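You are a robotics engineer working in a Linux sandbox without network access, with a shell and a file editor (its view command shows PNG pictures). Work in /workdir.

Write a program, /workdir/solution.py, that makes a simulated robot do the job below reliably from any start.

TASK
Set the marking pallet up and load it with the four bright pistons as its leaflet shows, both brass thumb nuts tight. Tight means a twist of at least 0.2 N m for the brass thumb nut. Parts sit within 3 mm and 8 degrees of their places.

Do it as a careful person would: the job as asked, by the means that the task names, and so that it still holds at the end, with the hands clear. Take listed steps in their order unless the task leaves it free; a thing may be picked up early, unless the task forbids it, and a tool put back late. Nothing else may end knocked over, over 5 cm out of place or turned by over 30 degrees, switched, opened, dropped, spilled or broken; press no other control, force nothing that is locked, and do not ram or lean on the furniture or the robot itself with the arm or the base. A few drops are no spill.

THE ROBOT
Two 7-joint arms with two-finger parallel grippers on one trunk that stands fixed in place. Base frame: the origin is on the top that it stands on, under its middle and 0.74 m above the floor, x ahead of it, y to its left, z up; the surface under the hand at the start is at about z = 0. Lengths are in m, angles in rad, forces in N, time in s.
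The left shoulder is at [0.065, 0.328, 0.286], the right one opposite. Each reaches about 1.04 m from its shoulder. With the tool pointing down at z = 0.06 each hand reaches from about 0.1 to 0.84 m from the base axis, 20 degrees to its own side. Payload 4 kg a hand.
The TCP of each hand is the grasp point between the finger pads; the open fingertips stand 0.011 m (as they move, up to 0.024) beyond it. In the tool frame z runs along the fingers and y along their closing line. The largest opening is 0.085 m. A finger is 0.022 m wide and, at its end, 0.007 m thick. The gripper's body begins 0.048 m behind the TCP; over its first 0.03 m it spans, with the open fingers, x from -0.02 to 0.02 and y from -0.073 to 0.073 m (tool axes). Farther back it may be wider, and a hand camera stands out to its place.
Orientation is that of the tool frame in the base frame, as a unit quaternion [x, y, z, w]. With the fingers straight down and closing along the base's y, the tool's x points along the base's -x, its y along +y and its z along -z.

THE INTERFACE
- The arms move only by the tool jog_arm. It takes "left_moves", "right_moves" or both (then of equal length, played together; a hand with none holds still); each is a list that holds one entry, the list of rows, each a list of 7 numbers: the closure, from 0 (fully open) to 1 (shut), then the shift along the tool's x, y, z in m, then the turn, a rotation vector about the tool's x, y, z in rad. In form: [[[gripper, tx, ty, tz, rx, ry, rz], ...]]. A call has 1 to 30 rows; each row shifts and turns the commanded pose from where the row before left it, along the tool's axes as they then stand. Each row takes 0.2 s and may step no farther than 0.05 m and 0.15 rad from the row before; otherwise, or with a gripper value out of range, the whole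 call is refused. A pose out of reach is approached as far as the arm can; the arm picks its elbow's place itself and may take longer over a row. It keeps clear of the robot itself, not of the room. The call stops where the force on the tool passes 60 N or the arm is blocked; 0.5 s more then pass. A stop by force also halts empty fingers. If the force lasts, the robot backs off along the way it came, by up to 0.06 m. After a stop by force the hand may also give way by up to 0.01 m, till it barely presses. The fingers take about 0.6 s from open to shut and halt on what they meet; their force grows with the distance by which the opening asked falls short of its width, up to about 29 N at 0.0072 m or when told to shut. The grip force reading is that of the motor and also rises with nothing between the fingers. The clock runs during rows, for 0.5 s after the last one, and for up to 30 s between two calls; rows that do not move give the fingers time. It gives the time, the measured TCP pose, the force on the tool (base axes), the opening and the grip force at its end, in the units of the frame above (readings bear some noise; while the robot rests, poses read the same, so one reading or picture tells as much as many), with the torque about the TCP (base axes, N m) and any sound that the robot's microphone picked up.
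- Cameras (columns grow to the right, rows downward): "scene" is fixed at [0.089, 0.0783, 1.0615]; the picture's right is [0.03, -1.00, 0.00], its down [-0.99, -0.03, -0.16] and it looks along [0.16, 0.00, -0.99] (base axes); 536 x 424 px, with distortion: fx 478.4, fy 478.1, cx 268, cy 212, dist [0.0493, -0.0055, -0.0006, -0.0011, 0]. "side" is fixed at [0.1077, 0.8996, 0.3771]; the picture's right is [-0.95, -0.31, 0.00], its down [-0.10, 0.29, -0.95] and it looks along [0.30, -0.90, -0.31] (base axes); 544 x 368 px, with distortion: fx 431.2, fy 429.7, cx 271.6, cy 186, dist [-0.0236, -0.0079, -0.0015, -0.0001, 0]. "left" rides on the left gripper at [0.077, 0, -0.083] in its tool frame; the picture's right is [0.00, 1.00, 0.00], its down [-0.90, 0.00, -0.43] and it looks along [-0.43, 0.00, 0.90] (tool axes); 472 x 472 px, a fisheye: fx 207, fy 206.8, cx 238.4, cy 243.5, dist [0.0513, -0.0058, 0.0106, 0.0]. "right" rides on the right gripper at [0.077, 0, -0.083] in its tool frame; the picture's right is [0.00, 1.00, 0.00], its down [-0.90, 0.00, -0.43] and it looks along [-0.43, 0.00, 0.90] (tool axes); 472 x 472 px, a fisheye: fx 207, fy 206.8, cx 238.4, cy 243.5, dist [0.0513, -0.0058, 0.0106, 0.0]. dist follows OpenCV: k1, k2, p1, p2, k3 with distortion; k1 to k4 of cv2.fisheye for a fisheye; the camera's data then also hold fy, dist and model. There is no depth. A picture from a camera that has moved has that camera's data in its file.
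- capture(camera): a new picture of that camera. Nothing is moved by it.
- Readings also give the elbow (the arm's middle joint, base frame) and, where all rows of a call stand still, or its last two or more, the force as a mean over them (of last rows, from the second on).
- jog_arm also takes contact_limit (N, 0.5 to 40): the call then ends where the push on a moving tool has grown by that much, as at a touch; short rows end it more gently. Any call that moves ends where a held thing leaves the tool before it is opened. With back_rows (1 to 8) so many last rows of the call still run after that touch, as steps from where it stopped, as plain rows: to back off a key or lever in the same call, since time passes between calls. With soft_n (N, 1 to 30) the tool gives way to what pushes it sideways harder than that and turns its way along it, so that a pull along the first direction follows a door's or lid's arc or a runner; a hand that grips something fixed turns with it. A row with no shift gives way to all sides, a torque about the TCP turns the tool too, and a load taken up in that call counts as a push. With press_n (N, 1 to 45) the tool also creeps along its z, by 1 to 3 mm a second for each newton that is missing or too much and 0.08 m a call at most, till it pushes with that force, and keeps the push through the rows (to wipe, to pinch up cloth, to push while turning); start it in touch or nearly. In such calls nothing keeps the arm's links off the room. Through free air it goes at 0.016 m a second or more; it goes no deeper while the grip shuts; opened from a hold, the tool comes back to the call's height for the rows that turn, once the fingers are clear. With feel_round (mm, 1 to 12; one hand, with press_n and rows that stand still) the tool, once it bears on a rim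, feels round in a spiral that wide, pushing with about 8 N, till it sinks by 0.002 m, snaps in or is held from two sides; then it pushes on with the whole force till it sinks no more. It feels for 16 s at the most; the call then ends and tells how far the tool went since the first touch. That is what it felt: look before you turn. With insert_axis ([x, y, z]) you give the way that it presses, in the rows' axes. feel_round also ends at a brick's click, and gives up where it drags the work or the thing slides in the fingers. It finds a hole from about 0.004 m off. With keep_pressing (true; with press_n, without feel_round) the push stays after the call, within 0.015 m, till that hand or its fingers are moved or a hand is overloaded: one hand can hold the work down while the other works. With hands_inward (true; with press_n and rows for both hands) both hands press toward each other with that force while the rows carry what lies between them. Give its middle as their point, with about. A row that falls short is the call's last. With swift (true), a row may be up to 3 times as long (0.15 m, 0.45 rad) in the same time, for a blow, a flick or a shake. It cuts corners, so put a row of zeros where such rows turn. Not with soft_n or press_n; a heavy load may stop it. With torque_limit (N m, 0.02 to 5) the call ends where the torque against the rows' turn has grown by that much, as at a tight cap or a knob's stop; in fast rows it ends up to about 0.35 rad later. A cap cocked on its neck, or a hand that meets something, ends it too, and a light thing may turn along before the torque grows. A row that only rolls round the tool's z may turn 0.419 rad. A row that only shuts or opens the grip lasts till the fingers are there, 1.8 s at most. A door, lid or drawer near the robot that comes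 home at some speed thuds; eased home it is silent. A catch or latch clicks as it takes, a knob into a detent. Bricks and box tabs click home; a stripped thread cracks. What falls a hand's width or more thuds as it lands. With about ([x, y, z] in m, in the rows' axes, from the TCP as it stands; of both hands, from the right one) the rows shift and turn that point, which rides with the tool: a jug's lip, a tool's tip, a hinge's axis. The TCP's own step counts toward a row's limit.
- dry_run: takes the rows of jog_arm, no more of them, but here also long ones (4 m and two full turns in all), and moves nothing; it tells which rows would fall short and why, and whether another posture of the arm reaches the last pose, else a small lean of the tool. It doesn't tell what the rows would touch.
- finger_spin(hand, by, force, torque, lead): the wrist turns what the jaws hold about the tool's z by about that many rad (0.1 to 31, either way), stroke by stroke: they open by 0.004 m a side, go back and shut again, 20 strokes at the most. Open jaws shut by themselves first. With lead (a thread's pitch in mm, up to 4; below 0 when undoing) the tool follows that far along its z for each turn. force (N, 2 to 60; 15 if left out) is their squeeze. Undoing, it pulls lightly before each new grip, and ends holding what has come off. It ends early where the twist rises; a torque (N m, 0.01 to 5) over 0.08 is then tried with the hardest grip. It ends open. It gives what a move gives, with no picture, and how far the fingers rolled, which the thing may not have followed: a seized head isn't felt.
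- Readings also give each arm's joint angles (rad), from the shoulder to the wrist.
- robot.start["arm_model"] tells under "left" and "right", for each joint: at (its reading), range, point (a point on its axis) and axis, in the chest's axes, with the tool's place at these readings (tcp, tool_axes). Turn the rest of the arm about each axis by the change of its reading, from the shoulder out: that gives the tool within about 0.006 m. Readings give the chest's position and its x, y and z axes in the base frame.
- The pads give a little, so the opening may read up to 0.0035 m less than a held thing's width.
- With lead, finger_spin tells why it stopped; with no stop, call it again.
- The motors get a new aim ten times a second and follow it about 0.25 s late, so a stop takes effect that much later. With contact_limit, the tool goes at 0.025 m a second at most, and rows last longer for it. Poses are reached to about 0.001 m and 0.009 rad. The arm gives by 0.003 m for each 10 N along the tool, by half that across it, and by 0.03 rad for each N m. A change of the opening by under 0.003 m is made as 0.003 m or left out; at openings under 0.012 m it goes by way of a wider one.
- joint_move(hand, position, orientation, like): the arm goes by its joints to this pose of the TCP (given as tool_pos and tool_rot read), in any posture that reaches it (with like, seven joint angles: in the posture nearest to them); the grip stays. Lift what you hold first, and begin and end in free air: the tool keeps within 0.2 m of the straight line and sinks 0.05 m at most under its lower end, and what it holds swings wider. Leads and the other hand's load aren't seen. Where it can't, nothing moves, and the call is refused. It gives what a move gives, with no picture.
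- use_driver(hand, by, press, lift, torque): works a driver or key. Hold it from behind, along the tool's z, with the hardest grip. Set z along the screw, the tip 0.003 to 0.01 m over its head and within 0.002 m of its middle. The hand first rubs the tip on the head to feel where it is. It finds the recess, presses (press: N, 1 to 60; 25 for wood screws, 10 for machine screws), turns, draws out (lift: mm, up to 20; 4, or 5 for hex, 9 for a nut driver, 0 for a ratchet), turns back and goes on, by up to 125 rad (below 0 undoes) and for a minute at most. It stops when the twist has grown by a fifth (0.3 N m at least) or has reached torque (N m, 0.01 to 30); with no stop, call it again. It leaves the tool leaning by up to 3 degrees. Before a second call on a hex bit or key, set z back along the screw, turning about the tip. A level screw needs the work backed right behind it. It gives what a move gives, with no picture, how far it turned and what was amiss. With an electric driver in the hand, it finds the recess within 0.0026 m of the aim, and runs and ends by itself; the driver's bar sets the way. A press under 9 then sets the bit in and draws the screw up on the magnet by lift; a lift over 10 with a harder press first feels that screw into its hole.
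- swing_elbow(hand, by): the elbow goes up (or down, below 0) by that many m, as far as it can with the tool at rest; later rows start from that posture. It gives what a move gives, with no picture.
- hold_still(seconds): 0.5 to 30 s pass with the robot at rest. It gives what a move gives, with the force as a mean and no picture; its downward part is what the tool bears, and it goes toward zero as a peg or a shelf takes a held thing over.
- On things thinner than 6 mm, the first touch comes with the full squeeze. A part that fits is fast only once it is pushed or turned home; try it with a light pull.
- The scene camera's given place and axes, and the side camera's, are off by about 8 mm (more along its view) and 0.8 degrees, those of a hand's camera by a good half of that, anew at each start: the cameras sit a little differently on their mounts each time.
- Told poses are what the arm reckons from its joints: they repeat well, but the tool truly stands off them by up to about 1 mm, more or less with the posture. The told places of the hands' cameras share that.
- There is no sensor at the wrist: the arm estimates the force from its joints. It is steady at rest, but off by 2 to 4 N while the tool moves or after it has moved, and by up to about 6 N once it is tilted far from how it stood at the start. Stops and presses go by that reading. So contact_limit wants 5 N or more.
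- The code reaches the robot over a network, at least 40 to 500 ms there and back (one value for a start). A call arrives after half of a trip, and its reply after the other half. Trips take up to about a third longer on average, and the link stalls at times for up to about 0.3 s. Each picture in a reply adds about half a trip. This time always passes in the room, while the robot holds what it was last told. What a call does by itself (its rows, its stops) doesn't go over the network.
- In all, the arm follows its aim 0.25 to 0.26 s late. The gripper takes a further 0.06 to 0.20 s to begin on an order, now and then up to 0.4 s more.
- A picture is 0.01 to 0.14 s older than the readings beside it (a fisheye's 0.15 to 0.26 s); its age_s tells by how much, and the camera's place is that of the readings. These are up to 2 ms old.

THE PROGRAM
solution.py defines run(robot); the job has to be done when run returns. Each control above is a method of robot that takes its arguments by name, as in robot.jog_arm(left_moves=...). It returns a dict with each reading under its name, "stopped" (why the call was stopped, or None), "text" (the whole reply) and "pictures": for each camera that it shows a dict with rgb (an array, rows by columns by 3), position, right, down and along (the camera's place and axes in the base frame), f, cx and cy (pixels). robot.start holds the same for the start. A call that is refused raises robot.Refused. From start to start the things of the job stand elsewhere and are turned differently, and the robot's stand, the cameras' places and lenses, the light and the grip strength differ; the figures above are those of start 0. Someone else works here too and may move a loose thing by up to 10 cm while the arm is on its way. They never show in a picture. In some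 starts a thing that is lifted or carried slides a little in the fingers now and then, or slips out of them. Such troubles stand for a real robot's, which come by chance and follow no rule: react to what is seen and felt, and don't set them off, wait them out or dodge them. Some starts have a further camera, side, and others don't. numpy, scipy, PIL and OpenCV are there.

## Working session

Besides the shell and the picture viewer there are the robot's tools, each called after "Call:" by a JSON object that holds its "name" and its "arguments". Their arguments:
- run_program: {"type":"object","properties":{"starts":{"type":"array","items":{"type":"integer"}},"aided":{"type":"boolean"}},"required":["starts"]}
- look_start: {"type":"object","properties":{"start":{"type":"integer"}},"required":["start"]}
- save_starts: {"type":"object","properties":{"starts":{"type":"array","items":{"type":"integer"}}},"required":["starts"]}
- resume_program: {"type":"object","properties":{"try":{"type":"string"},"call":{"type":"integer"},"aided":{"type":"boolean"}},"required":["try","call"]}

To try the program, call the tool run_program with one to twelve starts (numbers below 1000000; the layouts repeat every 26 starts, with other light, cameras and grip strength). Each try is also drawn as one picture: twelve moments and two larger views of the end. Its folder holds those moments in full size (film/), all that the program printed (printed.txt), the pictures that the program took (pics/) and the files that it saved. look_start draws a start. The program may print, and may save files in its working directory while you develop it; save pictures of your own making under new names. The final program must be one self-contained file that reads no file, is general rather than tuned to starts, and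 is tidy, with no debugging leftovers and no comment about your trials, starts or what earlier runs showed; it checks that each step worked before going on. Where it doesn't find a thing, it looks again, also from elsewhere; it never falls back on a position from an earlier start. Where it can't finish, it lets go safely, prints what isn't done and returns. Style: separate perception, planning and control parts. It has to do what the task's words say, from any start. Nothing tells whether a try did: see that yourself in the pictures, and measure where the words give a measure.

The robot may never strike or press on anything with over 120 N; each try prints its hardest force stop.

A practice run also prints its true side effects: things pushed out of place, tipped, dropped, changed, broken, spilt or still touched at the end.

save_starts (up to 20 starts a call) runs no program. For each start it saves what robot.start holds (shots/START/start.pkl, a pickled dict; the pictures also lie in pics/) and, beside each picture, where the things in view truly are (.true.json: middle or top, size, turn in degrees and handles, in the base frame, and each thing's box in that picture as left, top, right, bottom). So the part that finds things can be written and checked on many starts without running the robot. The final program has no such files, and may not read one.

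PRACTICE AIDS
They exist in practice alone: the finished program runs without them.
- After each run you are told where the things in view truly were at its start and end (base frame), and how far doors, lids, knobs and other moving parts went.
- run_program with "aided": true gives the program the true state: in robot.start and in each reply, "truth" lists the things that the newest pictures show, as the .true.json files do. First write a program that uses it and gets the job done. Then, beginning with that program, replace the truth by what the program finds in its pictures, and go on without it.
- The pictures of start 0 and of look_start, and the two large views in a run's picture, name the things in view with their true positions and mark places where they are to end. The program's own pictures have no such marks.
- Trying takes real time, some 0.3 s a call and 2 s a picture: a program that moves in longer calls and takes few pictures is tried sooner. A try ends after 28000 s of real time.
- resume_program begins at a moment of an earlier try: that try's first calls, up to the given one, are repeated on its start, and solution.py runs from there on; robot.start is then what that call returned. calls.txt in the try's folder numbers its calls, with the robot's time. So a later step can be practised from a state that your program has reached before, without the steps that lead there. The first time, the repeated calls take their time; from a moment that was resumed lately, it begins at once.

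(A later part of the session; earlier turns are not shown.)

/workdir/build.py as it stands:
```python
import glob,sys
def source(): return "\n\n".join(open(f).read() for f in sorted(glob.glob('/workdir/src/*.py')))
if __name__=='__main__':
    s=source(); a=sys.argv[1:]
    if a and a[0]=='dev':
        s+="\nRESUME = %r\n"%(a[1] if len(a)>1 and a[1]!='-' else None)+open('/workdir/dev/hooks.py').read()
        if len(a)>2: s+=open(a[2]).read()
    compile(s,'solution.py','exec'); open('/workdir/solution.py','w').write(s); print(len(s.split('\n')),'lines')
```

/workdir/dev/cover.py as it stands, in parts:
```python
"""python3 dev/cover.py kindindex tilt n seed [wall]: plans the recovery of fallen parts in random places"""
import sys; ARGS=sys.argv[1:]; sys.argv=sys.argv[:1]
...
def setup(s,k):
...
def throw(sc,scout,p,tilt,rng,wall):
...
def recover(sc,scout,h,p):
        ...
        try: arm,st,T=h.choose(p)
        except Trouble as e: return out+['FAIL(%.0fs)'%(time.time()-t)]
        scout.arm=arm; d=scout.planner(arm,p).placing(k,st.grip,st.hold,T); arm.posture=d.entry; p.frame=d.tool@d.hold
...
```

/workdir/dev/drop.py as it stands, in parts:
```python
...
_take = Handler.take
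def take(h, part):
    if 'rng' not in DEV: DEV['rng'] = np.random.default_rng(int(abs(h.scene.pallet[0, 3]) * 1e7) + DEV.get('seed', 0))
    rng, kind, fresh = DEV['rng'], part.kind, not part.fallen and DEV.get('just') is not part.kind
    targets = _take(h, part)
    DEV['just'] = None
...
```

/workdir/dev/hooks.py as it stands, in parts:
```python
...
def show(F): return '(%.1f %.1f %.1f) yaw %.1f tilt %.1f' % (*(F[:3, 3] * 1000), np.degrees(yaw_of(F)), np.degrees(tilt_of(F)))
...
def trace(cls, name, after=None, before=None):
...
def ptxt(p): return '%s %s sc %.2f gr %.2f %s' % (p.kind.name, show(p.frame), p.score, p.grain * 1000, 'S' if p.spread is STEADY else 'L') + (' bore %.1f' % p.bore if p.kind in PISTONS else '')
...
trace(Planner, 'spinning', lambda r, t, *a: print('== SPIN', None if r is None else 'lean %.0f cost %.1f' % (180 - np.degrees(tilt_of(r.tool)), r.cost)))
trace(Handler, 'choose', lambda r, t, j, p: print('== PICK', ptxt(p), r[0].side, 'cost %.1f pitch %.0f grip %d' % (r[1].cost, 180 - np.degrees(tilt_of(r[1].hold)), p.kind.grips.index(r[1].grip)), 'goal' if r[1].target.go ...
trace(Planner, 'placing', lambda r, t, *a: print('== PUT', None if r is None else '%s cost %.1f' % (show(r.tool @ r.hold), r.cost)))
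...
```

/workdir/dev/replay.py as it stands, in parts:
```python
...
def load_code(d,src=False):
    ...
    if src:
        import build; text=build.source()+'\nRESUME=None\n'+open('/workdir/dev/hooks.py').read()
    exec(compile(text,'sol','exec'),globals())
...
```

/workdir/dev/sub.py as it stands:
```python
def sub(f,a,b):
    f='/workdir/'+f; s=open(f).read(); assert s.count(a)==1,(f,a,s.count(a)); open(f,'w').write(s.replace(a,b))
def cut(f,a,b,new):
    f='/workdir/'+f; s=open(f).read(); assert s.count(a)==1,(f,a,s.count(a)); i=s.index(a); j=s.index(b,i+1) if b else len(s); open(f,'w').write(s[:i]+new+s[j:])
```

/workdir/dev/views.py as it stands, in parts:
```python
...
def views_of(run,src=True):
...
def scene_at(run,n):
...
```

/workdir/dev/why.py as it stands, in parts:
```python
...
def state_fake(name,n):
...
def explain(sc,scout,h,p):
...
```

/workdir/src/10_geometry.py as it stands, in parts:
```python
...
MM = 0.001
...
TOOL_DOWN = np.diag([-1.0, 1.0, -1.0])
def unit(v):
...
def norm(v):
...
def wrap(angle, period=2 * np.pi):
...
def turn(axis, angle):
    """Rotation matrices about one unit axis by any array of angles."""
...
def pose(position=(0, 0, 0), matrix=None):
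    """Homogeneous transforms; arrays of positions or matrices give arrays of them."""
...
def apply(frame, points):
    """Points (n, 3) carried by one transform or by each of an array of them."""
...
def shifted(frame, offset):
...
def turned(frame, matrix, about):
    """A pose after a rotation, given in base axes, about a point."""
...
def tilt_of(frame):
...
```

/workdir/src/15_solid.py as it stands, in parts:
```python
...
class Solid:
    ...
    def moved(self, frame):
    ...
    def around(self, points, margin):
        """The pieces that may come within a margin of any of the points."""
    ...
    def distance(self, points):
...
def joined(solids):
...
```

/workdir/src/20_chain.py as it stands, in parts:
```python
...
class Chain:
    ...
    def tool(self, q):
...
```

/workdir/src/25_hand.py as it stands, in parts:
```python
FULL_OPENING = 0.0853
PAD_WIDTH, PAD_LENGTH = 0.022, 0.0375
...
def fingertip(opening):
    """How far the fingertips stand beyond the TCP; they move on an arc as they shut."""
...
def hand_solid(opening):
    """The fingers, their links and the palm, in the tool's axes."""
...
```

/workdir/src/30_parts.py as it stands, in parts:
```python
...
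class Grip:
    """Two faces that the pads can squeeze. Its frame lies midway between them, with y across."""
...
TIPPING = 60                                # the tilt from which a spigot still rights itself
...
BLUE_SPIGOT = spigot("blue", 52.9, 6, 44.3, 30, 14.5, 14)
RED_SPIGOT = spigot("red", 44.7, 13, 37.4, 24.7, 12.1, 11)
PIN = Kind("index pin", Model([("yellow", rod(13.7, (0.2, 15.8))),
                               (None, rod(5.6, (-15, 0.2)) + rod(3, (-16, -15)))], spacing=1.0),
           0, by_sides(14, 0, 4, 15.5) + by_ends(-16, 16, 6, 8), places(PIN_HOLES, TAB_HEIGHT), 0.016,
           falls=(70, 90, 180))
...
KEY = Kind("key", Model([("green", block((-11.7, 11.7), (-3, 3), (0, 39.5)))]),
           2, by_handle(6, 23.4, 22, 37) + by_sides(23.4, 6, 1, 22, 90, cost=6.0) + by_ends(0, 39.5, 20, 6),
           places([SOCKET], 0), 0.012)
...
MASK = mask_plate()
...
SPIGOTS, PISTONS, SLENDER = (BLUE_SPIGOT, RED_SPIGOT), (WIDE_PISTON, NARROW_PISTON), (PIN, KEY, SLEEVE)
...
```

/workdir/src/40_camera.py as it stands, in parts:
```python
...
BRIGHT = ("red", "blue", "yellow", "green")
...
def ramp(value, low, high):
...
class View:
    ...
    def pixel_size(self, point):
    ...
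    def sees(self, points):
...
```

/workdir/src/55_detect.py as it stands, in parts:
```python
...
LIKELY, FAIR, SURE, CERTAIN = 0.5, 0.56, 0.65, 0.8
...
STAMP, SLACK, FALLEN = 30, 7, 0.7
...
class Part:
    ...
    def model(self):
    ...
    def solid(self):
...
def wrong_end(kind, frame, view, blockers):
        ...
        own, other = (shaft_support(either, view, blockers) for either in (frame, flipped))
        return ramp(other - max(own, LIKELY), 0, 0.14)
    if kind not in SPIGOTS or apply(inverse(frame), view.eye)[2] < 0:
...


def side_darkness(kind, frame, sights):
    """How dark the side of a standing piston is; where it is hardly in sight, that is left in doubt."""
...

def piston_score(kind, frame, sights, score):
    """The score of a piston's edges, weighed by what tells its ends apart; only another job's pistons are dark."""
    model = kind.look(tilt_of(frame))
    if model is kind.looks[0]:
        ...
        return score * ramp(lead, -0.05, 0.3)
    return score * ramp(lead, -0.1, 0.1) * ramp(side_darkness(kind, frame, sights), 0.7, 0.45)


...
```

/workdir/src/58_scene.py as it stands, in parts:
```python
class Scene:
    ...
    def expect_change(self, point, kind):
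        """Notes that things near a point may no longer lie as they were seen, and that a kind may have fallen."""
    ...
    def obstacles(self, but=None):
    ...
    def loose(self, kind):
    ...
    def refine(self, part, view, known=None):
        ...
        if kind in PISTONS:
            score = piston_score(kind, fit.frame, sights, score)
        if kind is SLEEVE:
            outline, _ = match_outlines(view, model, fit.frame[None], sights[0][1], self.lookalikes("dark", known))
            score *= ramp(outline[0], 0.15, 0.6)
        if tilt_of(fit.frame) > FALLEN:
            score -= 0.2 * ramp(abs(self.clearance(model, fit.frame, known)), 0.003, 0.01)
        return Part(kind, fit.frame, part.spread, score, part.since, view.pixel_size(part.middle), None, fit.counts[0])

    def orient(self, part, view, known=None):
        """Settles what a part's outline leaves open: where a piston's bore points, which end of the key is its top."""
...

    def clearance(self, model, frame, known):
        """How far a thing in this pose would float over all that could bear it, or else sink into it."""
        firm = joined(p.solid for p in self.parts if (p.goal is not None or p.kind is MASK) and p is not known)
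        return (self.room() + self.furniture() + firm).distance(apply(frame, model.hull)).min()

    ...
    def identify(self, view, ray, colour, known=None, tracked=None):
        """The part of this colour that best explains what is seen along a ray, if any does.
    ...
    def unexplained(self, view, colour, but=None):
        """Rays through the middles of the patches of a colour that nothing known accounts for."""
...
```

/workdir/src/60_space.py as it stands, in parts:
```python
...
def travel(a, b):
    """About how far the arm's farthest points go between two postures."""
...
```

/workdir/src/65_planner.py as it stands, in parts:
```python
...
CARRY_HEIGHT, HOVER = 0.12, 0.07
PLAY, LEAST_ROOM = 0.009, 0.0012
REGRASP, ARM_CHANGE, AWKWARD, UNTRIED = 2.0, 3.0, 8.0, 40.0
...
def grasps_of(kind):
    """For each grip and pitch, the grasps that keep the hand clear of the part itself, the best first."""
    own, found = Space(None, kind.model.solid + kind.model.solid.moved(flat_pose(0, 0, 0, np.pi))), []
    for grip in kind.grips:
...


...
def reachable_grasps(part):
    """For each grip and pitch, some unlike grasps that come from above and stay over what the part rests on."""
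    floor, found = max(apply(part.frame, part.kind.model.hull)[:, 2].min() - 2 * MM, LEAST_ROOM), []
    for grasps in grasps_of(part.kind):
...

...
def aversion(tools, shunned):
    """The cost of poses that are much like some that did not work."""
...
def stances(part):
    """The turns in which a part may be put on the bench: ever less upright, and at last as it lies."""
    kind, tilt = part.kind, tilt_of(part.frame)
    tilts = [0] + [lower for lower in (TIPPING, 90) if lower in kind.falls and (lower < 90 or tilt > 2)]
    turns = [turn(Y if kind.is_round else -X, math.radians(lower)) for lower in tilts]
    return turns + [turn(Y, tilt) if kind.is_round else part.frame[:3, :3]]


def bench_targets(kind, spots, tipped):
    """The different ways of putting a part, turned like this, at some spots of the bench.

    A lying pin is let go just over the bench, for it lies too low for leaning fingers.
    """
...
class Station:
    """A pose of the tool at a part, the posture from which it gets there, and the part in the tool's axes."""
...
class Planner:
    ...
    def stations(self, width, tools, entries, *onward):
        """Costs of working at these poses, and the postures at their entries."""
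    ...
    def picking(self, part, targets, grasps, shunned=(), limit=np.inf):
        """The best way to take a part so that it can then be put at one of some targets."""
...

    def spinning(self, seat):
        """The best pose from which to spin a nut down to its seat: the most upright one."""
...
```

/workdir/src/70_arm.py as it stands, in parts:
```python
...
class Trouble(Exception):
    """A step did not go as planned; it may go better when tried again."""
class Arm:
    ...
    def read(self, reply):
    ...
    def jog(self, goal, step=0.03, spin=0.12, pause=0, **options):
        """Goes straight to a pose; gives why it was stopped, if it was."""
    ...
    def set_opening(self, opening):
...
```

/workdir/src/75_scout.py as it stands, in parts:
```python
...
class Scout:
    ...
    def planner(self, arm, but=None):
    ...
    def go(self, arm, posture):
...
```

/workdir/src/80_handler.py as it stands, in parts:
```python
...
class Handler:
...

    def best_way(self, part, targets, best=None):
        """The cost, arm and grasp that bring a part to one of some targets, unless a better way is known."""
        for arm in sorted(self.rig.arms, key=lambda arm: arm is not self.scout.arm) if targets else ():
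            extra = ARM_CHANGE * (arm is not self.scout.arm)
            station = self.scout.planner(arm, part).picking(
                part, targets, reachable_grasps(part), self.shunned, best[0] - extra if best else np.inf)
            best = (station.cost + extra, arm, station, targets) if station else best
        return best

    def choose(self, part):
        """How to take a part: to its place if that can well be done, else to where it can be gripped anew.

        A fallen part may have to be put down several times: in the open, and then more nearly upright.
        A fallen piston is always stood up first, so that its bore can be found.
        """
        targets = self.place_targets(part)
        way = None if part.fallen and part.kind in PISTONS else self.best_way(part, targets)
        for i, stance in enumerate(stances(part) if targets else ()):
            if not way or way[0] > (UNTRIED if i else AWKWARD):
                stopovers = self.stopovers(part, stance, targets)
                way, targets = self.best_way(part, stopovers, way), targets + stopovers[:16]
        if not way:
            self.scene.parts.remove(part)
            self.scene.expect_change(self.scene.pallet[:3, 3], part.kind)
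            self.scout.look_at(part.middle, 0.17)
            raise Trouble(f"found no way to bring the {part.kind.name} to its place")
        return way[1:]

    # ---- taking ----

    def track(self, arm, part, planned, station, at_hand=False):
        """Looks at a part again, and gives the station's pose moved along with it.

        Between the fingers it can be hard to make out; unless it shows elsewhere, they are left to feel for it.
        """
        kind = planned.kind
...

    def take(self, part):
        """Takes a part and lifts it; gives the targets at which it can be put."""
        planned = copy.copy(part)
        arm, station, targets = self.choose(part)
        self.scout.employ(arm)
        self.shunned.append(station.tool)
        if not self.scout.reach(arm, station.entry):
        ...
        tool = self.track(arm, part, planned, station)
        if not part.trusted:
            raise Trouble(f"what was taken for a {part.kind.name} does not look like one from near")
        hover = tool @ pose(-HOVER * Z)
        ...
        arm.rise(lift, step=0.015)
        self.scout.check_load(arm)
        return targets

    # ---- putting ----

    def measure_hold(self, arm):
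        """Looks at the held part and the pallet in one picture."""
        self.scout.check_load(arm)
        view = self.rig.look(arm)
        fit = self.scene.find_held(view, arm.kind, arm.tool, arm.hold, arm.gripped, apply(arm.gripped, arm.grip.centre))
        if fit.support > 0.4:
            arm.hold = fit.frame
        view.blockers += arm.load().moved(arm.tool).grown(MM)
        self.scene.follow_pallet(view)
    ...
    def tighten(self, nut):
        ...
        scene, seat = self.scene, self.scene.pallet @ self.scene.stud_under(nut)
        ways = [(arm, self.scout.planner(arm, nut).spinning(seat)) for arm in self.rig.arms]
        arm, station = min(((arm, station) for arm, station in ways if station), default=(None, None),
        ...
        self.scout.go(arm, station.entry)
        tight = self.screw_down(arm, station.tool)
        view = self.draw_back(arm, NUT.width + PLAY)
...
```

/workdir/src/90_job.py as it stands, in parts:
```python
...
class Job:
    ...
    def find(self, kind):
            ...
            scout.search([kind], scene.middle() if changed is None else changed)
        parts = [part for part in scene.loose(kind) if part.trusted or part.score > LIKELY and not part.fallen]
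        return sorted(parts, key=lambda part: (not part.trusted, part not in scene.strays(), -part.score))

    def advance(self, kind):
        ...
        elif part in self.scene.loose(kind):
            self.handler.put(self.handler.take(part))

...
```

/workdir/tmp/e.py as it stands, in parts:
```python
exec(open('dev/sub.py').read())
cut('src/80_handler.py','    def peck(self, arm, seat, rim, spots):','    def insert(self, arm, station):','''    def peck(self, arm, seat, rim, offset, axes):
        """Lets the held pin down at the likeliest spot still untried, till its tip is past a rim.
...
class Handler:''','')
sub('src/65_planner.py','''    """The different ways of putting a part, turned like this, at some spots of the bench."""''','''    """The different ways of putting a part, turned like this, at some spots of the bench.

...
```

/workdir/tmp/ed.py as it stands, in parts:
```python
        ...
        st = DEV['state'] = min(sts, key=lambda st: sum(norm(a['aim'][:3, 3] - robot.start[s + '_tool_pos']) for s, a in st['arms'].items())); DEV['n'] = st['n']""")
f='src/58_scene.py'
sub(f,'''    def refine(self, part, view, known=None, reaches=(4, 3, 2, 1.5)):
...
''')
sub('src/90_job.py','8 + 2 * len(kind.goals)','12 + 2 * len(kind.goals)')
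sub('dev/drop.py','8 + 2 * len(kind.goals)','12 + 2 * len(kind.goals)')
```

```bash
cd /workdir && cp -r src tmp/src_035 && python3 - <<'E'
exec(open('dev/sub.py').read())
sub('src/65_planner.py','''    """The turns in which a part may be put on the bench: ever less upright, and at last as it lies."""
    kind, tilt = part.kind, tilt_of(part.frame)
    tilts = [0] + [lower for lower in (TIPPING, 90) if lower in kind.falls and (lower < 90 or tilt > 2)]
    turns = [turn(Y if kind.is_round else -X, math.radians(lower)) for lower in tilts]
    return turns + [turn(Y, tilt) if kind.is_round else part.frame[:3, :3]]
''','''    """The turns in which a part may be put on the bench: ever less upright, and at last as it lies.

    A spigot tips upright most gently with its tab up, but is reached most easily on the side where it lies.
    """
    kind, tilt, lying = part.kind, tilt_of(part.frame), part.frame[:3, :3]
    tilts = [0] + [lower for lower in (TIPPING, 90) if lower in kind.falls and (lower < 90 or tilt > 2)]
    turns = [turn(Y if kind.is_round else -X, math.radians(lower)) for lower in tilts]
    if kind in SPIGOTS and part.fallen:
        turns.append(turn(unit(np.cross(Z, lying[2])), -math.radians(TIPPING)))
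    return turns + [turn(Y, tilt) if kind.is_round else lying]
''')
sub('src/65_planner.py','''    def spinning(self, seat):''','''    def squeezing(self, part, shunned):
        """The best pose from which to shut the fingers on a part at any angle, just over what it lies on."""
        hull, found = apply(part.frame, part.kind.model.hull) - part.middle, []
        leans, asides = (v.ravel() for v in np.meshgrid(np.radians([0, -15, 15, -30, 30]), [0, -3, 3, -6, 6]))
        heights = hull[:, 2].min() + 2 * MM + np.abs(np.sin(leans)) * PAD_WIDTH / 2
        for heading in turn(Z, np.radians(np.arange(0, 360, 7.5))):
            across, matrices = hull @ heading[:, 1], heading @ turn(Y, leans) @ TOOL_DOWN
            width, fingers = 0.002 * math.ceil(np.ptp(across) / 0.002), matrices[..., 2]
            tips = np.stack(np.broadcast_arrays(asides * MM, across.min() + width / 2, heights), axis=-1) @ heading.T
            tools = pose(part.middle + tips + 0.016 * fingers * [1, 1, 0] - fingertip(0.01) * fingers, matrices)
            if width + PLAY < FULL_OPENING:
                costs, postures = self.stations(width, tools, tools @ pose(-HOVER * Z))
                costs += 0.02 * asides ** 2 + 0.3 * travel(postures, self.posture) + aversion(tools, shunned)
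                i = np.argmin(costs)
                found.append(Station(tools[i], postures[i], costs[i], None, Grip(part.frame, width, 0, 0), None))
        return min((s for s in found if np.isfinite(s.cost)), key=lambda station: station.cost, default=None)

    def spinning(self, seat):''')
cut('src/80_handler.py','''    def best_way(self, part, targets, best=None):''','''    def best_way(''' if False else '''    # ---- taking ----''','''    def best_way(self, part, targets, best=None):
        """The cost, arm and grasp that bring a part to one of some targets, unless a better way is known."""
        for arm in sorted(self.rig.arms, key=lambda arm: arm is not self.scout.arm) if targets else ():
            extra = ARM_CHANGE * (arm is not self.scout.arm)
            station = self.scout.planner(arm, part).picking(
                part, targets, reachable_grasps(part), self.shunned, best[0] - extra if best else np.inf)
            best = (station.cost + extra, arm, station, targets) if station else best
        return best

    def choose(self, part):
        """How to take a part: to its place if that can well be done, else to where it can be gripped anew.

        A fallen part may have to be put down several times: in the open, and then more nearly upright.
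        A fallen piston is always stood up first, so that its bore can be found.
        """
        targets = self.place_targets(part)
        way = None if part.fallen and part.kind in PISTONS else self.best_way(part, targets)
        for i, stance in enumerate(stances(part) if targets else ()):
            if not way or way[0] > (UNTRIED if i else AWKWARD):
                stopovers = self.stopovers(part, stance, targets)
                way, targets = self.best_way(part, stopovers, way), targets + stopovers[:16]
        return way and way[1:]

    def go_to_work(self, part, plan):
        """Takes the arm for which a plan gives the better station to its entry; gives the station."""
        ways = [(arm, plan(self.scout.planner(arm, part))) for arm in self.rig.arms]
        arm, station = min(((arm, station) for arm, station in ways if station), default=(None, None),
                           key=lambda way: way[1].cost + ARM_CHANGE * (way[0] is not self.scout.arm))
        if station is None:
            raise Trouble(f"found no room for the fingers at the {part.kind.name}")
        self.scout.employ(arm)
        self.scout.go(arm, station.entry)
        return station

''')
sub('src/80_handler.py','''    def take(self, part):
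        """Takes a part and lifts it; gives the targets at which it can be put."""
        planned = copy.copy(part)
        arm, station, targets = self.choose(part)
        self.scout.employ(arm)
''','''    def square_up(self, part):
        """Squeezes a part that leaves no room for a grip, which turns it square to the fingers, and looks at it anew."""
        try:
            station = self.go_to_work(part, lambda planner: planner.squeezing(part, self.shunned))
            arm = self.scout.arm
            self.shunned.append(station.tool)
            arm.set_opening(station.grip.width + PLAY)
            arm.jog(station.tool @ pose(-HOVER * Z))
            arm.jog(station.tool, step=0.005, contact_limit=9)
            arm.set_opening(0)
            arm.set_opening(arm.opening + PLAY)
            arm.jog(station.tool @ pose(-HOVER * Z), step=0.012)
        finally:
            self.scene.parts.remove(part)
            self.scene.expect_change(part.middle, part.kind)

    def take(self, part, arm, station):
        """Takes a part and lifts it."""
        planned = copy.copy(part)
        self.scout.employ(arm)
''')
sub('src/80_handler.py','''        if not part.trusted:
            raise''','''        if not part.trusted and kind.model.colour not in BRIGHT:
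            raise'''.replace('kind.model','part.kind.model'))
sub('src/80_handler.py','''        self.scout.check_load(arm)
        return targets

''','''        self.scout.check_load(arm)

    def move(self, part):
        """Brings a part to its place, or to where or how it can be taken better."""
        way = self.choose(part)
        if way:
            arm, station, targets = way
            self.take(part, arm, station)
            self.put(targets)
        else:
            self.square_up(part)

''')
cut('src/80_handler.py','''        ways = [(arm, self.scout.planner(arm, nut).spinning(seat))''','''        tight = self.screw_down(''','''        station = self.go_to_work(nut, lambda planner: planner.spinning(seat))
        arm = self.scout.arm
''')
sub('src/90_job.py','self.handler.put(self.handler.take(part))','self.handler.move(part)')
sub('src/90_job.py','''        parts = [part for part in scene.loose(kind) if part.trusted or part.score > LIKELY and not part.fallen]
''','''        least = FAIR if kind.model.colour in BRIGHT else np.inf
        parts = [part for part in scene.loose(kind) if part.trusted or part.score > (least if part.fallen else LIKELY)]
''')
sub('src/55_detect.py','''        return ramp(other - max(own, LIKELY), 0, 0.14)''','''        return ramp(other - max(own, 0.3 if abs(frame[2, 2]) < 0.5 else LIKELY), 0, 0.14)''')
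sub('src/55_detect.py','''def piston_score(kind, frame, sights, score):
    """The score of a piston's edges, weighed by what tells its ends apart; only another job's pistons are dark."""
''','''def piston_score(kind, frame, sights, score, on_mask):
    """The score of a piston's edges, weighed by what tells its ends apart.

    Another job's pistons stand upside down and are dark; this job's look so only where they mirror the mask plate.
    """
''')
sub('src/55_detect.py','''ramp(side_darkness(kind, frame, sights), 0.7, 0.45)''','''(on_mask or ramp(side_darkness(kind, frame, sights), 0.7, 0.45))''')
sub('src/58_scene.py','''            score = piston_score(kind, fit.frame, sights, score)
''','''            masks = joined(mask.solid for mask in self.loose(MASK))
            score = piston_score(kind, fit.frame, sights, score, masks.distance(fit.frame[:3, 3] * [1, 1, 0]) < 0.005)
''')
sub('src/58_scene.py','''        if tilt_of(fit.frame) > FALLEN:
            score -= 0.2 * ramp(abs(self.clearance(model, fit.frame, known)), 0.003, 0.01)
''','''        if tilt_of(fit.frame) > FALLEN:
            score -= 0.2 * ramp(abs(self.clearance(model, fit.frame, known)), 0.003, 0.01)
        elif kind in SPIGOTS:
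            score -= 0.2 * ramp(self.clearance(model, fit.frame, known), 0.006, 0.012)
''')
E
grep -n "def turn\b\|def turn(" -A8 src/10_geometry.py; grep -n "def swing" -A10 src/10_geometry.py;  grep -n "def distance" -A10 src/15_solid.py; cat dev/plan.py | head -50
```

```text
23:def turn(axis, angle):
24-    """Rotation matrices about one unit axis by any array of angles."""
25-    k = np.array([[0, -axis[2], axis[1]], [axis[2], 0, -axis[0]], [-axis[1], axis[0], 0.0]])
26-    angle = np.asarray(angle, float)[..., None, None]
27-    return np.eye(3) + np.sin(angle) * k + (1 - np.cos(angle)) * (k @ k)
28-
29-
30-def rotation(rotvec):
31-    return Rotation.from_rotvec(rotvec).as_matrix()
96:def swing(a, b):
97-    """The shortest rotation that takes direction a to direction b."""
98-    axis = np.cross(a, b)
99-    if norm(axis) < 1e-9:
100-        axis = np.cross(a, X if abs(a[0]) < 0.9 else Y) * 1e-9
101-    return turn(unit(axis), math.atan2(norm(axis), float(np.dot(a, b))))
37:    def distances(self, points):
38-        """Signed distance of each point from each piece."""
39-        x, y, z = (np.abs(c) for c in self._local(points))
40-        x = np.where(self.round, np.sqrt(x * x + y * y), x) - self.half[:, 0]
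41-        y = np.where(self.round, -1.0, y - self.half[:, 1])
42-        z = z - self.half[:, 2]
43-        outside = np.sqrt(np.maximum(x, 0) ** 2 + np.maximum(y, 0) ** 2 + np.maximum(z, 0) ** 2)
44-        return outside + np.minimum(np.maximum(np.maximum(x, y), z), 0)
45-
46:    def distance(self, points):
47-        return in_batches(lambda some: self.distances(some).min(axis=-1, initial=1.0), points, len(self))
48-
49-    def entry(self, eye, points):
50-        """Where the ray from the eye through each point first enters: 1 is at the point."""
51-        return in_batches(lambda some: self._entry(eye, some), points, len(self))
52-
53-    def _entry(self, eye, points):
54-        start = self._local(np.asarray(eye, float))
55-        way = [np.where(np.abs(c - s) < 1e-12, 1e-12, c - s)
56-               for c, s in zip(self._local(points), start)]
"""python3 dev/plan.py s1 s2 ...: plans the whole job on the true scene"""
exec(open('/workdir/dev/kin.py').read())
class R0:
    def __init__(s,n): s.start=start(n)
def fake(s):
    sc=true_scene(s); scout=Scout.__new__(Scout); scout.rig=Rig(R0(s)); scout.scene=sc
    sp=sc.ground.spots; sc.ground.vacant=sc.ground.bare[...,0]=(sp[...,1]<sc.bench_end)&(sp[...,1]>sc.bench_end-.8)&(sp[...,0]<.6)
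    for a in scout.rig.arms: a.rest=a.posture=rest_posture(a.chain,sc.obstacles()+scout.rig.stand)
    scout.arm=scout.rig.arms[0]; scout.look_at=lambda *a,**k:None
    return sc,scout,Handler(scout)
def plan_job(s):
    sc,scout,h=fake(s); out=[]; t0=time.time()
    for _ in range(30):
        k=sc.next_kind()
        if not k: break
        if not sc.loose(k): out.append(k.name[:3]+':none'); sc.parts.append(Part(k,sc.pallet@sc.open_goals(k)[0],STEADY,1,goal=sc.open_goals(k)[0])); continue
        p=sc.loose(k)[0]; t=time.time()
        try: arm,st,T=h.choose(p)
        except Trouble as e: out.append(k.name[:3]+':FAIL'); p.goal=sc.open_goals(k)[0]; p.frame=sc.pallet@p.goal; continue
        scout.arm=arm; d=scout.planner(arm,p).placing(k,st.grip,st.hold,T); arm.posture=d.entry
        p.frame=d.tool@d.hold; p.goal=d.target.goal
        out.append('%s:%s%.1f/p%.0f%s%s%s'%(k.name[:3],arm.side[0],st.cost,180-np.degrees(tilt_of(st.hold)),'g%d'%k.grips.index(st.grip)*int(st.grip is not k.grips[0]),'' if p.goal is not None else '>'+show(p.frame),'(%.0fs)'%(time.time()-t) if time.time()-t>4 else ''))
    print(s,' '.join(out),'%.0fs'%(time.time()-t0),flush=True)
if __name__=='__main__' and len(sys.argv)>1:
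    for s in sys.argv[1:]: plan_job(int(s))
```

```bash
cd /workdir && python3 - <<'E'
exec(open('dev/sub.py').read())
cut('src/80_handler.py','''    def square_up(self, part):''','''    def take(self, part, arm, station):''','''    def square_up(self, part):
        """Squeezes a part that leaves no room for a grip as it lies, which turns it square to the fingers."""
        station = self.go_to_work(part, lambda planner: planner.squeezing(part, self.shunned))
        arm, hover = self.scout.arm, station.tool @ pose(-HOVER * Z)
        self.shunned.append(station.tool)
        arm.set_opening(station.grip.width + PLAY)
        arm.jog(hover)
        arm.jog(station.tool, step=0.005, contact_limit=9)
        arm.set_opening(0)
        arm.set_opening(arm.opening + PLAY)
        arm.jog(hover, step=0.012)

''')
cut('src/80_handler.py','''    def move(self, part):''','''    # ---- putting ----''','''    def move(self, part):
        """Brings a part to its place, or to where it can be taken better; failing that, looks at things anew."""
        way = self.choose(part)
        if way:
            arm, station, targets = way
            self.take(part, arm, station)
            self.put(targets)
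            return
        if part.fallen:
            with contextlib.suppress(Trouble):
                self.square_up(part)
        self.scene.parts = [other for other in self.scene.parts if other is not part]
        self.scene.expect_change(self.scene.pallet[:3, 3], part.kind)
        self.scout.look_at(part.middle, 0.17)
        raise Trouble(f"found no way to bring the {part.kind.name} to its place")

''')
sub('dev/hooks.py',"trace(Handler, 'choose', lambda r, t, j, p: print(","trace(Planner, 'squeezing', lambda r, t, pl, p, s: print('== SQUEEZE', ptxt(p), r and '%s w %.0f cost %.1f' % (show(r.tool), r.grip.width * 1000, r.cost)))\ntrace(Handler, 'choose', lambda r, t, j, p: print('== NOWAY', ptxt(p)) if not r else print(")
sub('dev/drop.py',"def take(h, part):","def take(h, part, arm, station):")
sub('dev/drop.py',"targets = _take(h, part)","_take(h, part, arm, station)")
sub('dev/drop.py',"    return targets\n","")
sub('dev/plan.py',"except Trouble as e","except TypeError as e")
sub('dev/cover.py',"except Trouble as e: return out+['FAIL(%.0fs)'%(time.time()-t)]","""except TypeError as e:
            S=[s for s in (scout.planner(a,p).squeezing(p,[]) for a in scout.rig.arms) if s]
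            if not S or any(o.startswith('SQ') for o in out): return out+['FAIL(%.0fs)'%(time.time()-t)]
            s=min(S,key=lambda s:s.cost); y=s.tool[:3,1]; ax=unit(p.frame[:3,2]*[1,1,0]); ang=np.arctan2(np.cross(ax,y)[2],ax@y); ang=wrap(ang-np.pi/2,np.pi)
            if abs(ang)>1.1: ang=wrap(ang,np.pi/2)
            out.append('SQ%.1f/%.0f(%.0fs)'%(s.cost,np.degrees(ang),time.time()-t)); p.frame=turned(p.frame,turn(Z,ang),p.middle)
            obs=sc.obstacles(p)[1:]
            for i in range(20):
                d=lambda F:obs.distance(apply(F,k.model.hull)+.0005*Z).min()
                if d(p.frame)>0: break
                p.frame=max((shifted(p.frame,sg*.001*s.tool[:3,0]*[1,1,0]) for sg in (-1,1)),key=d)
            continue""")
E
export OMP_NUM_THREADS=1 OPENBLAS_NUM_THREADS=1
cat > tmp/t2.py <<'E'
exec(open('/workdir/dev/why.py').read())
for n,k in ((470,PIN),(735,KEY)):
    sc,scout,h=state_fake('035_start93',n)
    for p in sc.loose(k):
        print(k.name,(p.frame[:3,3]*1e3).round(1),recover(sc,scout,h,p))
sc,scout,h=state_fake('035_start108',200)
p=[p for p in sc.loose(BLUE_SPIGOT) if p.fallen][0]
print(recover(sc,scout,h,p))
E
(timeout 550 python3 dev/cover.py 2 90 24 7 wall > tmp/c1.txt 2>&1 &) ; timeout 550 python3 tmp/t2.py 2>&1 | grep -v "^=="; timeout 300 python3 dev/cover.py 5 90 14 7 wall; cat tmp/c1.txt
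```

```text
index pin [261.8 378.2   7.8] ['r5.6/g0/p60/l17>GOAL/l60(11s)']
index pin [395.2 455.3   6.8] ['SQ0.9/60(46s)', 'l6.0/g0/p50/l38>GOAL/l50(6s)']
key [456.4 459.9   3. ] ['SQ1.2/-62(16s)', 'FAIL(14s)']
['l16.8/g11/p110/l50>60/l54(38s)', 'l2.8/g0/p0/l6>GOAL/l0(4s)']
700 L6 key t90 (342 585) lev0 l30.8/g4/p90/l0>90/l0(21s) l18.9/g1/p60/l30>0/l60(8s) l5.2/g0/p40/l40>GOAL/l40(6s)
701 L2 key t90 (411 740) lev20 SQ0.4/-49(13s) l13.6/g1/p40/l50>GOAL/l40(3s)
702 L3 key t90 (400 817) lev20 l21.5/g1/p90/l0>90/l0(16s) l12.6/g1/p50/l40>GOAL/l50(2s)
703 L25 key t90 (397 421) lev0 l24.2/g3/p90/l0>90/l0(17s) l12.0/g1/p50/l40>GOAL/l50(4s)
704 L17 key t90 (432 144) lev18 l25.3/g2/p90/l0>90/l0(21s) l12.5/g1/p50/l40>GOAL/l50(5s)
705 L5 key t90 (442 340) lev0 l22.6/g1/p90/l0>90/l0(22s) l14.4/g1/p60/l30>0/l60(5s) l0.8/g0/p0/l0>GOAL/l0(1s)
706 L21 key t90 (463 674) lev0 l26.0/g1/p90/l0>90/l0(24s) l15.9/g1/p60/l30>0/l60(8s) l2.1/g0/p15/l15>GOAL/l15(2s)
707 L8 key t90 (438 526) lev20 l27.0/g4/p90/l0>90/l0(28s) l16.1/g1/p60/l30>0/l60(11s) l2.4/g0/p22/l22>GOAL/l22(3s)
708 L10 key t90 (534 361) lev0 l26.1/g3/p90/l0>90/l0(31s) l14.8/g1/p60/l30>0/l60(9s) l1.1/g0/p0/l0>GOAL/l0(1s)
700 L6 index pin t90 (385 591) lev0 l15.1/g2/p90/l0>90/l0(33s) l5.0/g0/p50/l40>GOAL/l50(2s)
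701 L2 index pin t90 (375 815) lev20 l15.4/g2/p90/l0>90/l0(37s) l4.9/g0/p50/l40>GOAL/l50(2s)
702 L3 index pin t90 (547 854) lev0 FAIL(32s)
703 L25 index pin t90 (663 676) lev0 FAIL(37s)
704 L17 index pin t90 (469 317) lev20 l14.6/g1/p90/l0>90/l0(40s) l4.9/g0/p50/l40>GOAL/l50(2s)
705 L5 index pin t90 (583 395) lev0 FAIL(37s)
706 L21 index pin t90 (433 750) lev20 l8.4/g0/p90/l0>90/l0(41s) l4.8/g0/p50/l40>GOAL/l50(2s)
707 L8 index pin t90 (522 682) lev0 SQ0.9/-53(42s) l9.7/g0/p90/l0>90/l0(42s) l4.8/g0/p40/l50>GOAL/l40(2s)
```

```bash
cd /workdir && export OMP_NUM_THREADS=1 OPENBLAS_NUM_THREADS=1; cat > dev/top.py <<'E'
def top(sc,scout,p,tools=(),half=.13,n=400,level=None):
    c=p.middle; g=np.linspace(-half,half,n); xx,yy=np.meshgrid(-g,-g,indexing='ij'); im=np.full((n,n,3),255,np.uint8)
    obs=sc.obstacles(p)+scout.rig.stand
    for z,col in ((.15,(225,225,225)),(.06,(190,190,190)),(.03,(150,150,150)),(.01,(110,110,110))):
        P=np.stack([c[0]+xx,c[1]+yy,0*xx+z],-1); m=obs.around(P,0).distance(P)<0
        im[m]=np.minimum(im[m],col) if z>.02 else (im[m]*[.6,.6,.9]).astype(np.uint8)
    P=np.stack([c[0]+xx,c[1]+yy,0*xx+c[2]],-1); im[p.solid.distance(P)<0]=(0,160,255)
    for T,op in tools: im[hand_solid(op).moved(T).distance(P)<0]=(0,140,0)
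    return im
E
cat > tmp/t5.py <<'E'
exec(open('/workdir/dev/why.py').read()); exec(open('/workdir/dev/top.py').read())
ims=[]
for i in (2,3,5):
    k=PIN; rng=np.random.default_rng(700+i); s=int(rng.integers(26)); sc,scout,h=setup(s,k); p=sc.loose(k)[rng.integers(len(sc.loose(k)))]
    lev=throw(sc,scout,p,90,rng,True); explain(sc,scout,h,p); ims.append(top(sc,scout,p))
sc,scout,h=state_fake('035_start93',735); p=sc.loose(KEY)[0]; explain(sc,scout,h,p)
s=scout.planner(scout.rig.arms[0],p).squeezing(p,[]); ims.append(top(sc,scout,p,[(s.tool,s.grip.width+PLAY)]))
cv2.imwrite('/workdir/tmp/p.png',np.hstack(ims))
E
python3 tmp/t5.py 2>&1 | grep -v "^=="; cat tmp/c1.txt | tail -n +9
```

```text
   l0:room -7.3 cost inf | l1:room -1.3 cost inf | l2:room -1.3 cost inf | r0:room -7.3 cost inf | r1:room -1.3 cost inf | r2:room -1.3 cost inf |
   spots [array([500., 330.]), array([450., 240.]), array([430., 540.]), array([430., 640.])] targets 4
   l0:room -4.4 cost inf | l1:room -5.1 cost inf | l2:room -5.1 cost inf | r0:room -4.4 cost inf | r1:room -5.1 cost inf | r2:room -5.1 cost inf |
   spots [array([430., 460.]), array([330., 470.]), array([250.,  50.]), array([560.,  40.])] targets 4
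   l0:room -5.1 cost inf | l1:room -3.7 cost inf | l2:room -5.4 cost inf | r0:room -5.1 cost inf | r1:room -3.7 cost inf | r2:room -5.4 cost inf |
   spots [array([510., 460.]), array([450., 140.]), array([450., 240.]), array([ 510., -140.])] targets 4
   l1:room -1.6 cost inf | l2:room -0.9 cost inf | l3:room -7.4 cost inf | l4:room -7.4 cost inf | r1:room -1.6 cost inf | r2:room -0.9 cost inf | r3:room -7.4 cost inf | r4:room -7.4 cost inf |
   spots [array([300.,  90.]), array([160., 710.]), array([ 480., -190.]), array([560.,  60.])] targets 1
708 L10 index pin t90 (516 589) lev0 SQ0.9/-21(45s) l14.9/g2/p90/l0>90/l0(41s) l5.0/g0/p50/l40>GOAL/l50(2s)
```

View /workdir/tmp/p.png

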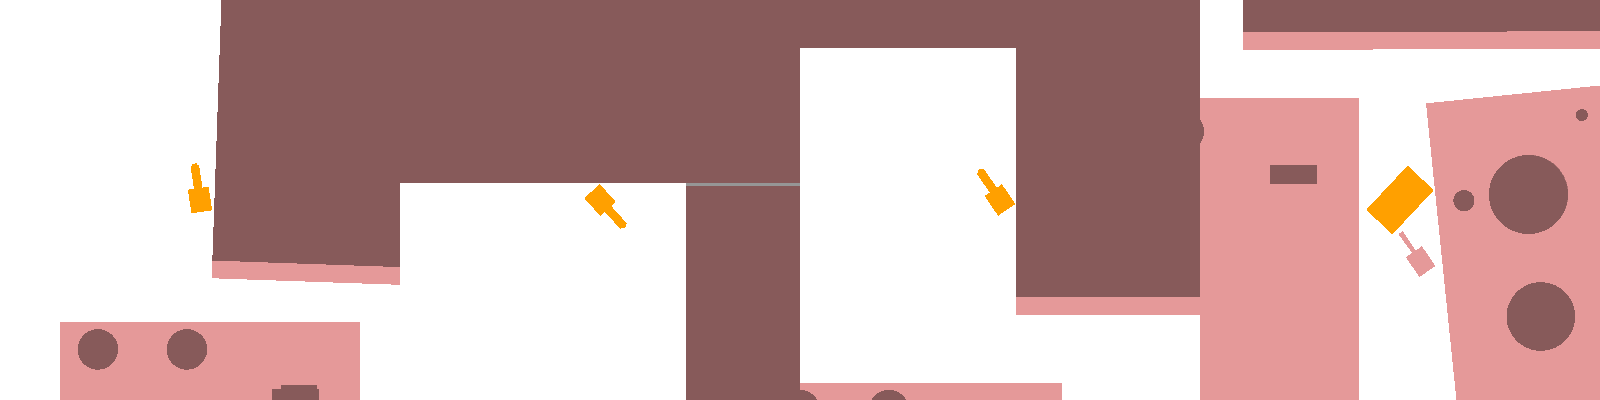

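```bash
cd /workdir && export OMP_NUM_THREADS=1 OPENBLAS_NUM_THREADS=1; python3 - <<'E'
exec(open('dev/sub.py').read())
sub('src/65_planner.py',"np.meshgrid(np.radians([0, -15, 15, -30, 30]), [0, -3, 3, -6, 6]))","np.meshgrid(np.radians(range(-45, 46, 15)), range(-12, 13, 4)))")
E
cat > tmp/t6.py <<'E'
exec(open('/workdir/dev/views.py').read())
V=views_of('035_start86'); sc=scene_at('035_start86',800); sc.upset={PIN,RED_SPIGOT}; sc.parts=[p for p in sc.parts if p.kind is not RED_SPIGOT or p.goal is not None]
c=np.array([.3,-.18,.01]); out=[]
for n,v in V.items():
    if n>500 and v.sees(c) and v.pixel_size(c)<1.6e-3 and len(out)<30:
        for ray in sc.unexplained(v,'red'):
            if norm(np.cross(ray,c-v.eye))<.06:
                p=sc.identify(v,ray,'red'); out.append('%d:%s'%(n,p and '%.2f/t%.0f/z%.0f'%(p.score,np.degrees(tilt_of(p.frame)),p.frame[2,3]*1e3)))
print(*out)
E
(python3 tmp/t6.py 2>&1 | grep -v "^==" > tmp/c2.txt &); python3 tmp/t4.py 2>&1 | grep -v "^=="; cat > tmp/t5.py <<'E'
exec(open('/workdir/dev/why.py').read())
for i in (2,3,5):
    k=PIN; rng=np.random.default_rng(700+i); s=int(rng.integers(26)); sc,scout,h=setup(s,k); p=sc.loose(k)[rng.integers(len(sc.loose(k)))]
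    lev=throw(sc,scout,p,90,rng,True); t=time.time(); S=[scout.planner(a,p).squeezing(p,[]) for a in scout.rig.arms]; print([s and (round(s.cost,1),180-np.degrees(tilt_of(s.tool)).round()) for s in S],time.time()-t)
E
python3 tmp/t5.py;  sleep 45; cat tmp/c2.txt
```

```text
[ 0.408  0.073 -0.   ]
682 ray [0.402 0.129 0.04 ]
    narrow piston [403.1 129.4  41.9] [ 0. -0. -1.] S sc 0.83 n 256 sup 0.66 dark 0.76
    narrow piston [403.9 128.6  42.8] [ 0.04 -0.03 -1.  ] L sc 0.89 n 250 sup 0.89 dark 0.73
  -> (array([0.404, 0.129, 0.043]), array([ 0.037, -0.034, -0.999]), np.float64(0.7447068859700157))
688 ray [0.398 0.127 0.04 ]
    narrow piston [402.5 128.3  41.9] [-0. -0. -1.] S sc 0.58 n 254 sup 0.62 dark 0.71
    narrow piston [403.7 128.   42.8] [ 0.04  0.   -1.  ] L sc 0.87 n 246 sup 0.87 dark 0.69
  -> (array([0.404, 0.128, 0.043]), array([ 0.037,  0.005, -0.999]), np.float64(0.7308475731597214))
691 ray [0.396 0.125 0.04 ]
    narrow piston [402.  127.1  41.9] [ 0. -0. -1.] S sc 0.62 n 247 sup 0.77 dark 0.80
    narrow piston [402.5 127.3  43.2] [ 0.07  0.01 -1.  ] L sc 0.56 n 244 sup 0.88 dark 0.79
  -> (array([0.402, 0.127, 0.042]), array([ 0., -0., -1.]), np.float64(0.5444812555580979))
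[None, None] 1.1879982948303223
[None, None] 0.8199076652526855
[(np.float64(3.2), np.float64(30.0)), None] 0.891862154006958
515:0.55/t50/z38 529:0.55/t57/z35 532:0.51/t53/z47 535:0.54/t57/z33 538:0.54/t53/z41 541:None 544:0.63/t87/z51 596:0.58/t55/z42 610:0.52/t52/z40 677:0.59/t51/z43 691:None 755:0.62/t118/z48 758:0.51/t49/z39 762:0.59/t60/z37 766:0.52/t50/z39 769:None 772:0.62/t89/z52 827:None 830:0.55/t42/z36 833:0.53/t53/z41 836:0.63/t88/z54 887:0.53/t62/z45 890:0.55/t59/z44 893:0.60/t57/z36 896:0.53/t51/z40 899:None 902:0.60/t86/z51 917:0.57/t61/z45 965:0.58/t58/z43
```

```bash
cd /workdir && export OMP_NUM_THREADS=1 OPENBLAS_NUM_THREADS=1; python3 - <<'E'
exec(open('dev/sub.py').read())
sub('src/58_scene.py','''        if tilt_of(fit.frame) > FALLEN:
            score -= 0.2 * ramp(abs(self.clearance(model, fit.frame, known)), 0.003, 0.01)
        elif kind in SPIGOTS:
            score -= 0.2 * ramp(self.clearance(model, fit.frame, known), 0.006, 0.012)
''','''        if tilt_of(fit.frame) > FALLEN:
            score -= 0.2 * ramp(abs(self.clearance(model, fit.frame, known)), 0.003, 0.01)
        if kind in SPIGOTS:
            score -= 0.25 * ramp(self.clearance(model, fit.frame, known), 0.008, 0.016)
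''')
E
cat dev/rs.py | head -20; (python3 tmp/t6.py 2>&1 | grep -v "^==" > tmp/c2.txt &);  cat dev/resurvey.py | head -30; sleep 100; cat tmp/c2.txt
```

```text
import re,sys
for f in ('tmp/r1','tmp/r2'):
  for l in open(f):
    m=re.search(r'sc ([\d.]+).*?err \[(.*?)\].*tilt (\S+)',l)
    if 'views' in l: print(l.strip()[:170])
    elif m:
        e=[abs(float(x)) for x in m.group(2).split()]
        if max(e[:2])>2.6 or e[2]>1.5 or float(m.group(1))<.72 or abs(float(m.group(3)))>8: print(l.rstrip()[:140])
    elif not re.search(r'(key|thumb nut) .*sc (0\.[89]|1\.)',l): print(l.rstrip()[:140])
"""python3 dev/resurvey.py run...: feeds the survey's pictures of a run to the current perception"""
import sys; exec(open('/workdir/dev/views.py').read())
from tools_truth import truth
for run_ in sys.argv[1:]:
    with contextlib.redirect_stdout(io.StringIO()):
        V=views_of(run_); d='/workdir/runs/'+run_
        n0=int(sorted(glob.glob(d+'/state_*.pkl'))[0][-7:-4]); old=scene_at(run_,n0)
        log=load_log(d); st=decode(log[0][2])
        class R: start=st
        rig=Rig(R); first=[rig.view(p) for p in st['pictures'].values()]
        sc=Scene(); t=time.process_time(); sc.read_layout(first); sc.pallet=old.pallet
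        vs=[v for n,v in V.items() if n<=n0]
        sc.read_layout(first+vs[:5])
        for v in vs: sc.update(v)
    print(run_,len(vs),'views %.0f s'%(time.process_time()-t),'kit',show(sc.kit),'missing',[k.name for k in STEPS if sc.missing(k)],'leads',[(c,p.round(3)) for c,p in sc.leads])
    compare(sc.parts,truth(int(run_.split('start')[1])%26))
515:0.55/t50/z38 529:0.57/t38/z35 532:0.51/t53/z47 535:0.54/t57/z33 538:0.54/t53/z41 541:None 544:0.63/t87/z51 596:0.58/t55/z42 610:0.52/t52/z40 677:0.59/t51/z43 691:None 755:0.62/t118/z48 758:0.51/t49/z39 762:0.59/t60/z37 766:0.52/t50/z39 769:None 772:0.62/t89/z52 827:None 830:0.55/t42/z36 833:0.53/t53/z41 836:0.63/t88/z54 887:0.53/t62/z45 890:0.55/t59/z44 893:0.60/t57/z36 896:0.53/t51/z40 899:None 902:0.60/t86/z51 917:0.55/t38/z40 965:0.54/t39/z40
```

```bash
cd /workdir && export OMP_NUM_THREADS=1 OPENBLAS_NUM_THREADS=1; grep -n "clearance(" src/*.py; python3 - <<'E'
exec(open('dev/sub.py').read())
sub('src/58_scene.py','''            score -= 0.2 * ramp(abs(self.clearance(model, fit.frame, known)), 0.003, 0.01)
        if kind in SPIGOTS:
            score -= 0.25 * ramp(self.clearance(model, fit.frame, known), 0.008, 0.016)
''','''            score -= 0.2 * ramp(abs(self.clearance(apply(fit.frame, model.hull), known)), 0.003, 0.01)
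        if kind in SPIGOTS:
            without_tab = model.hull[model.hull[:, 1] > -0.03]
            score -= 0.25 * ramp(self.clearance(apply(fit.frame, without_tab), known), 0.006, 0.012)
''')
sub('src/58_scene.py','''    def clearance(self, model, frame, known):
        """How far a thing in this pose would float''','''    def clearance(self, hull, known):
        """How far a thing with this hull would float''')
sub('src/58_scene.py','.distance(apply(frame, model.hull)).min()','.distance(hull).min()')
E
(python3 dev/resurvey.py 035_start86 034_start100 031_start73 029_start52 > tmp/r1 2>&1 &); python3 tmp/t6.py 2>&1 | grep -v "^=="; python3 dev/resurvey.py 035_start93 030_start62  > tmp/r2 2>&1; sleep 20; python3 dev/rs.py
```

```text
src/58_scene.py:171:            score -= 0.2 * ramp(abs(self.clearance(model, fit.frame, known)), 0.003, 0.01)
src/58_scene.py:173:            score -= 0.25 * ramp(self.clearance(model, fit.frame, known), 0.008, 0.016)
src/58_scene.py:189:    def clearance(self, model, frame, known):
515:None 529:None 532:None 535:None 538:None 541:None 544:None 596:None 610:None 677:None 691:None 755:None 758:None 762:None 766:None 769:None 772:None 827:None 830:None 833:None 836:None 887:None 890:None 893:None 896:None 899:None 902:None 917:None 965:None
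035_start86 8 views 12 s kit (361.9 597.5 20.0) yaw 89.9 tilt 0.0 missing [] leads []
034_start100 7 views 13 s kit (363.9 298.2 20.0) yaw 90.1 tilt 0.0 missing [] leads []
031_start73 8 views 16 s kit (299.7 757.4 20.0) yaw 89.6 tilt 0.0 missing [] leads []
029_start52 14 views 31 s kit (346.8 302.9 20.0) yaw 89.2 tilt 0.0 missing [] leads []
   red spigot     (487.4 127.1 10.0) yaw -173.4 tilt 0.0 sc 0.96 gr 1.19 S err [0.8 0.2 2.4] yaw 0.6 tilt -12.0
035_start93 12 views 29 s kit (363.5 597.9 20.0) yaw 90.1 tilt 0.0 missing [] leads []
   blue spigot    (122.0 676.8 11.3) yaw -67.4 tilt 8.1 sc 0.90 gr 1.28 L err [0.1 0.8 0.5] yaw -0.4 tilt 8.1
030_start62 7 views 17 s kit (362.2 598.6 20.0) yaw 90.2 tilt 0.0 missing ['blue spigot'] leads [('yellow', array([0.612, 0.606, 0.02 ]))]
   blue spigot    (120.6 637.4 14.8) yaw 47.7 tilt 34.7 sc 0.65 gr 2.18 L FALSE
   blue spigot    (126.4 666.6 11.5) yaw 82.5 tilt 16.2 sc 0.65 gr 2.10 L err [24.1  3.7  4.5] yaw 142.5 tilt 16.2
```

```bash
cd /workdir && sed -i 's/^QUOTA = .*/QUOTA = {BLUE_SPIGOT: 2, RED_SPIGOT: 1, PIN: 2, WIDE_PISTON: 1, NARROW_PISTON: 1, KEY: 1, SLEEVE: 1, MASK: 0, NUT: 1}/' dev/drop.py && python3 build.py dev - dev/drop.py && python3 -m pyflakes solution.py 2>&1 | head
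```

```text
3174 lines
python3.13: No module named pyflakes
```

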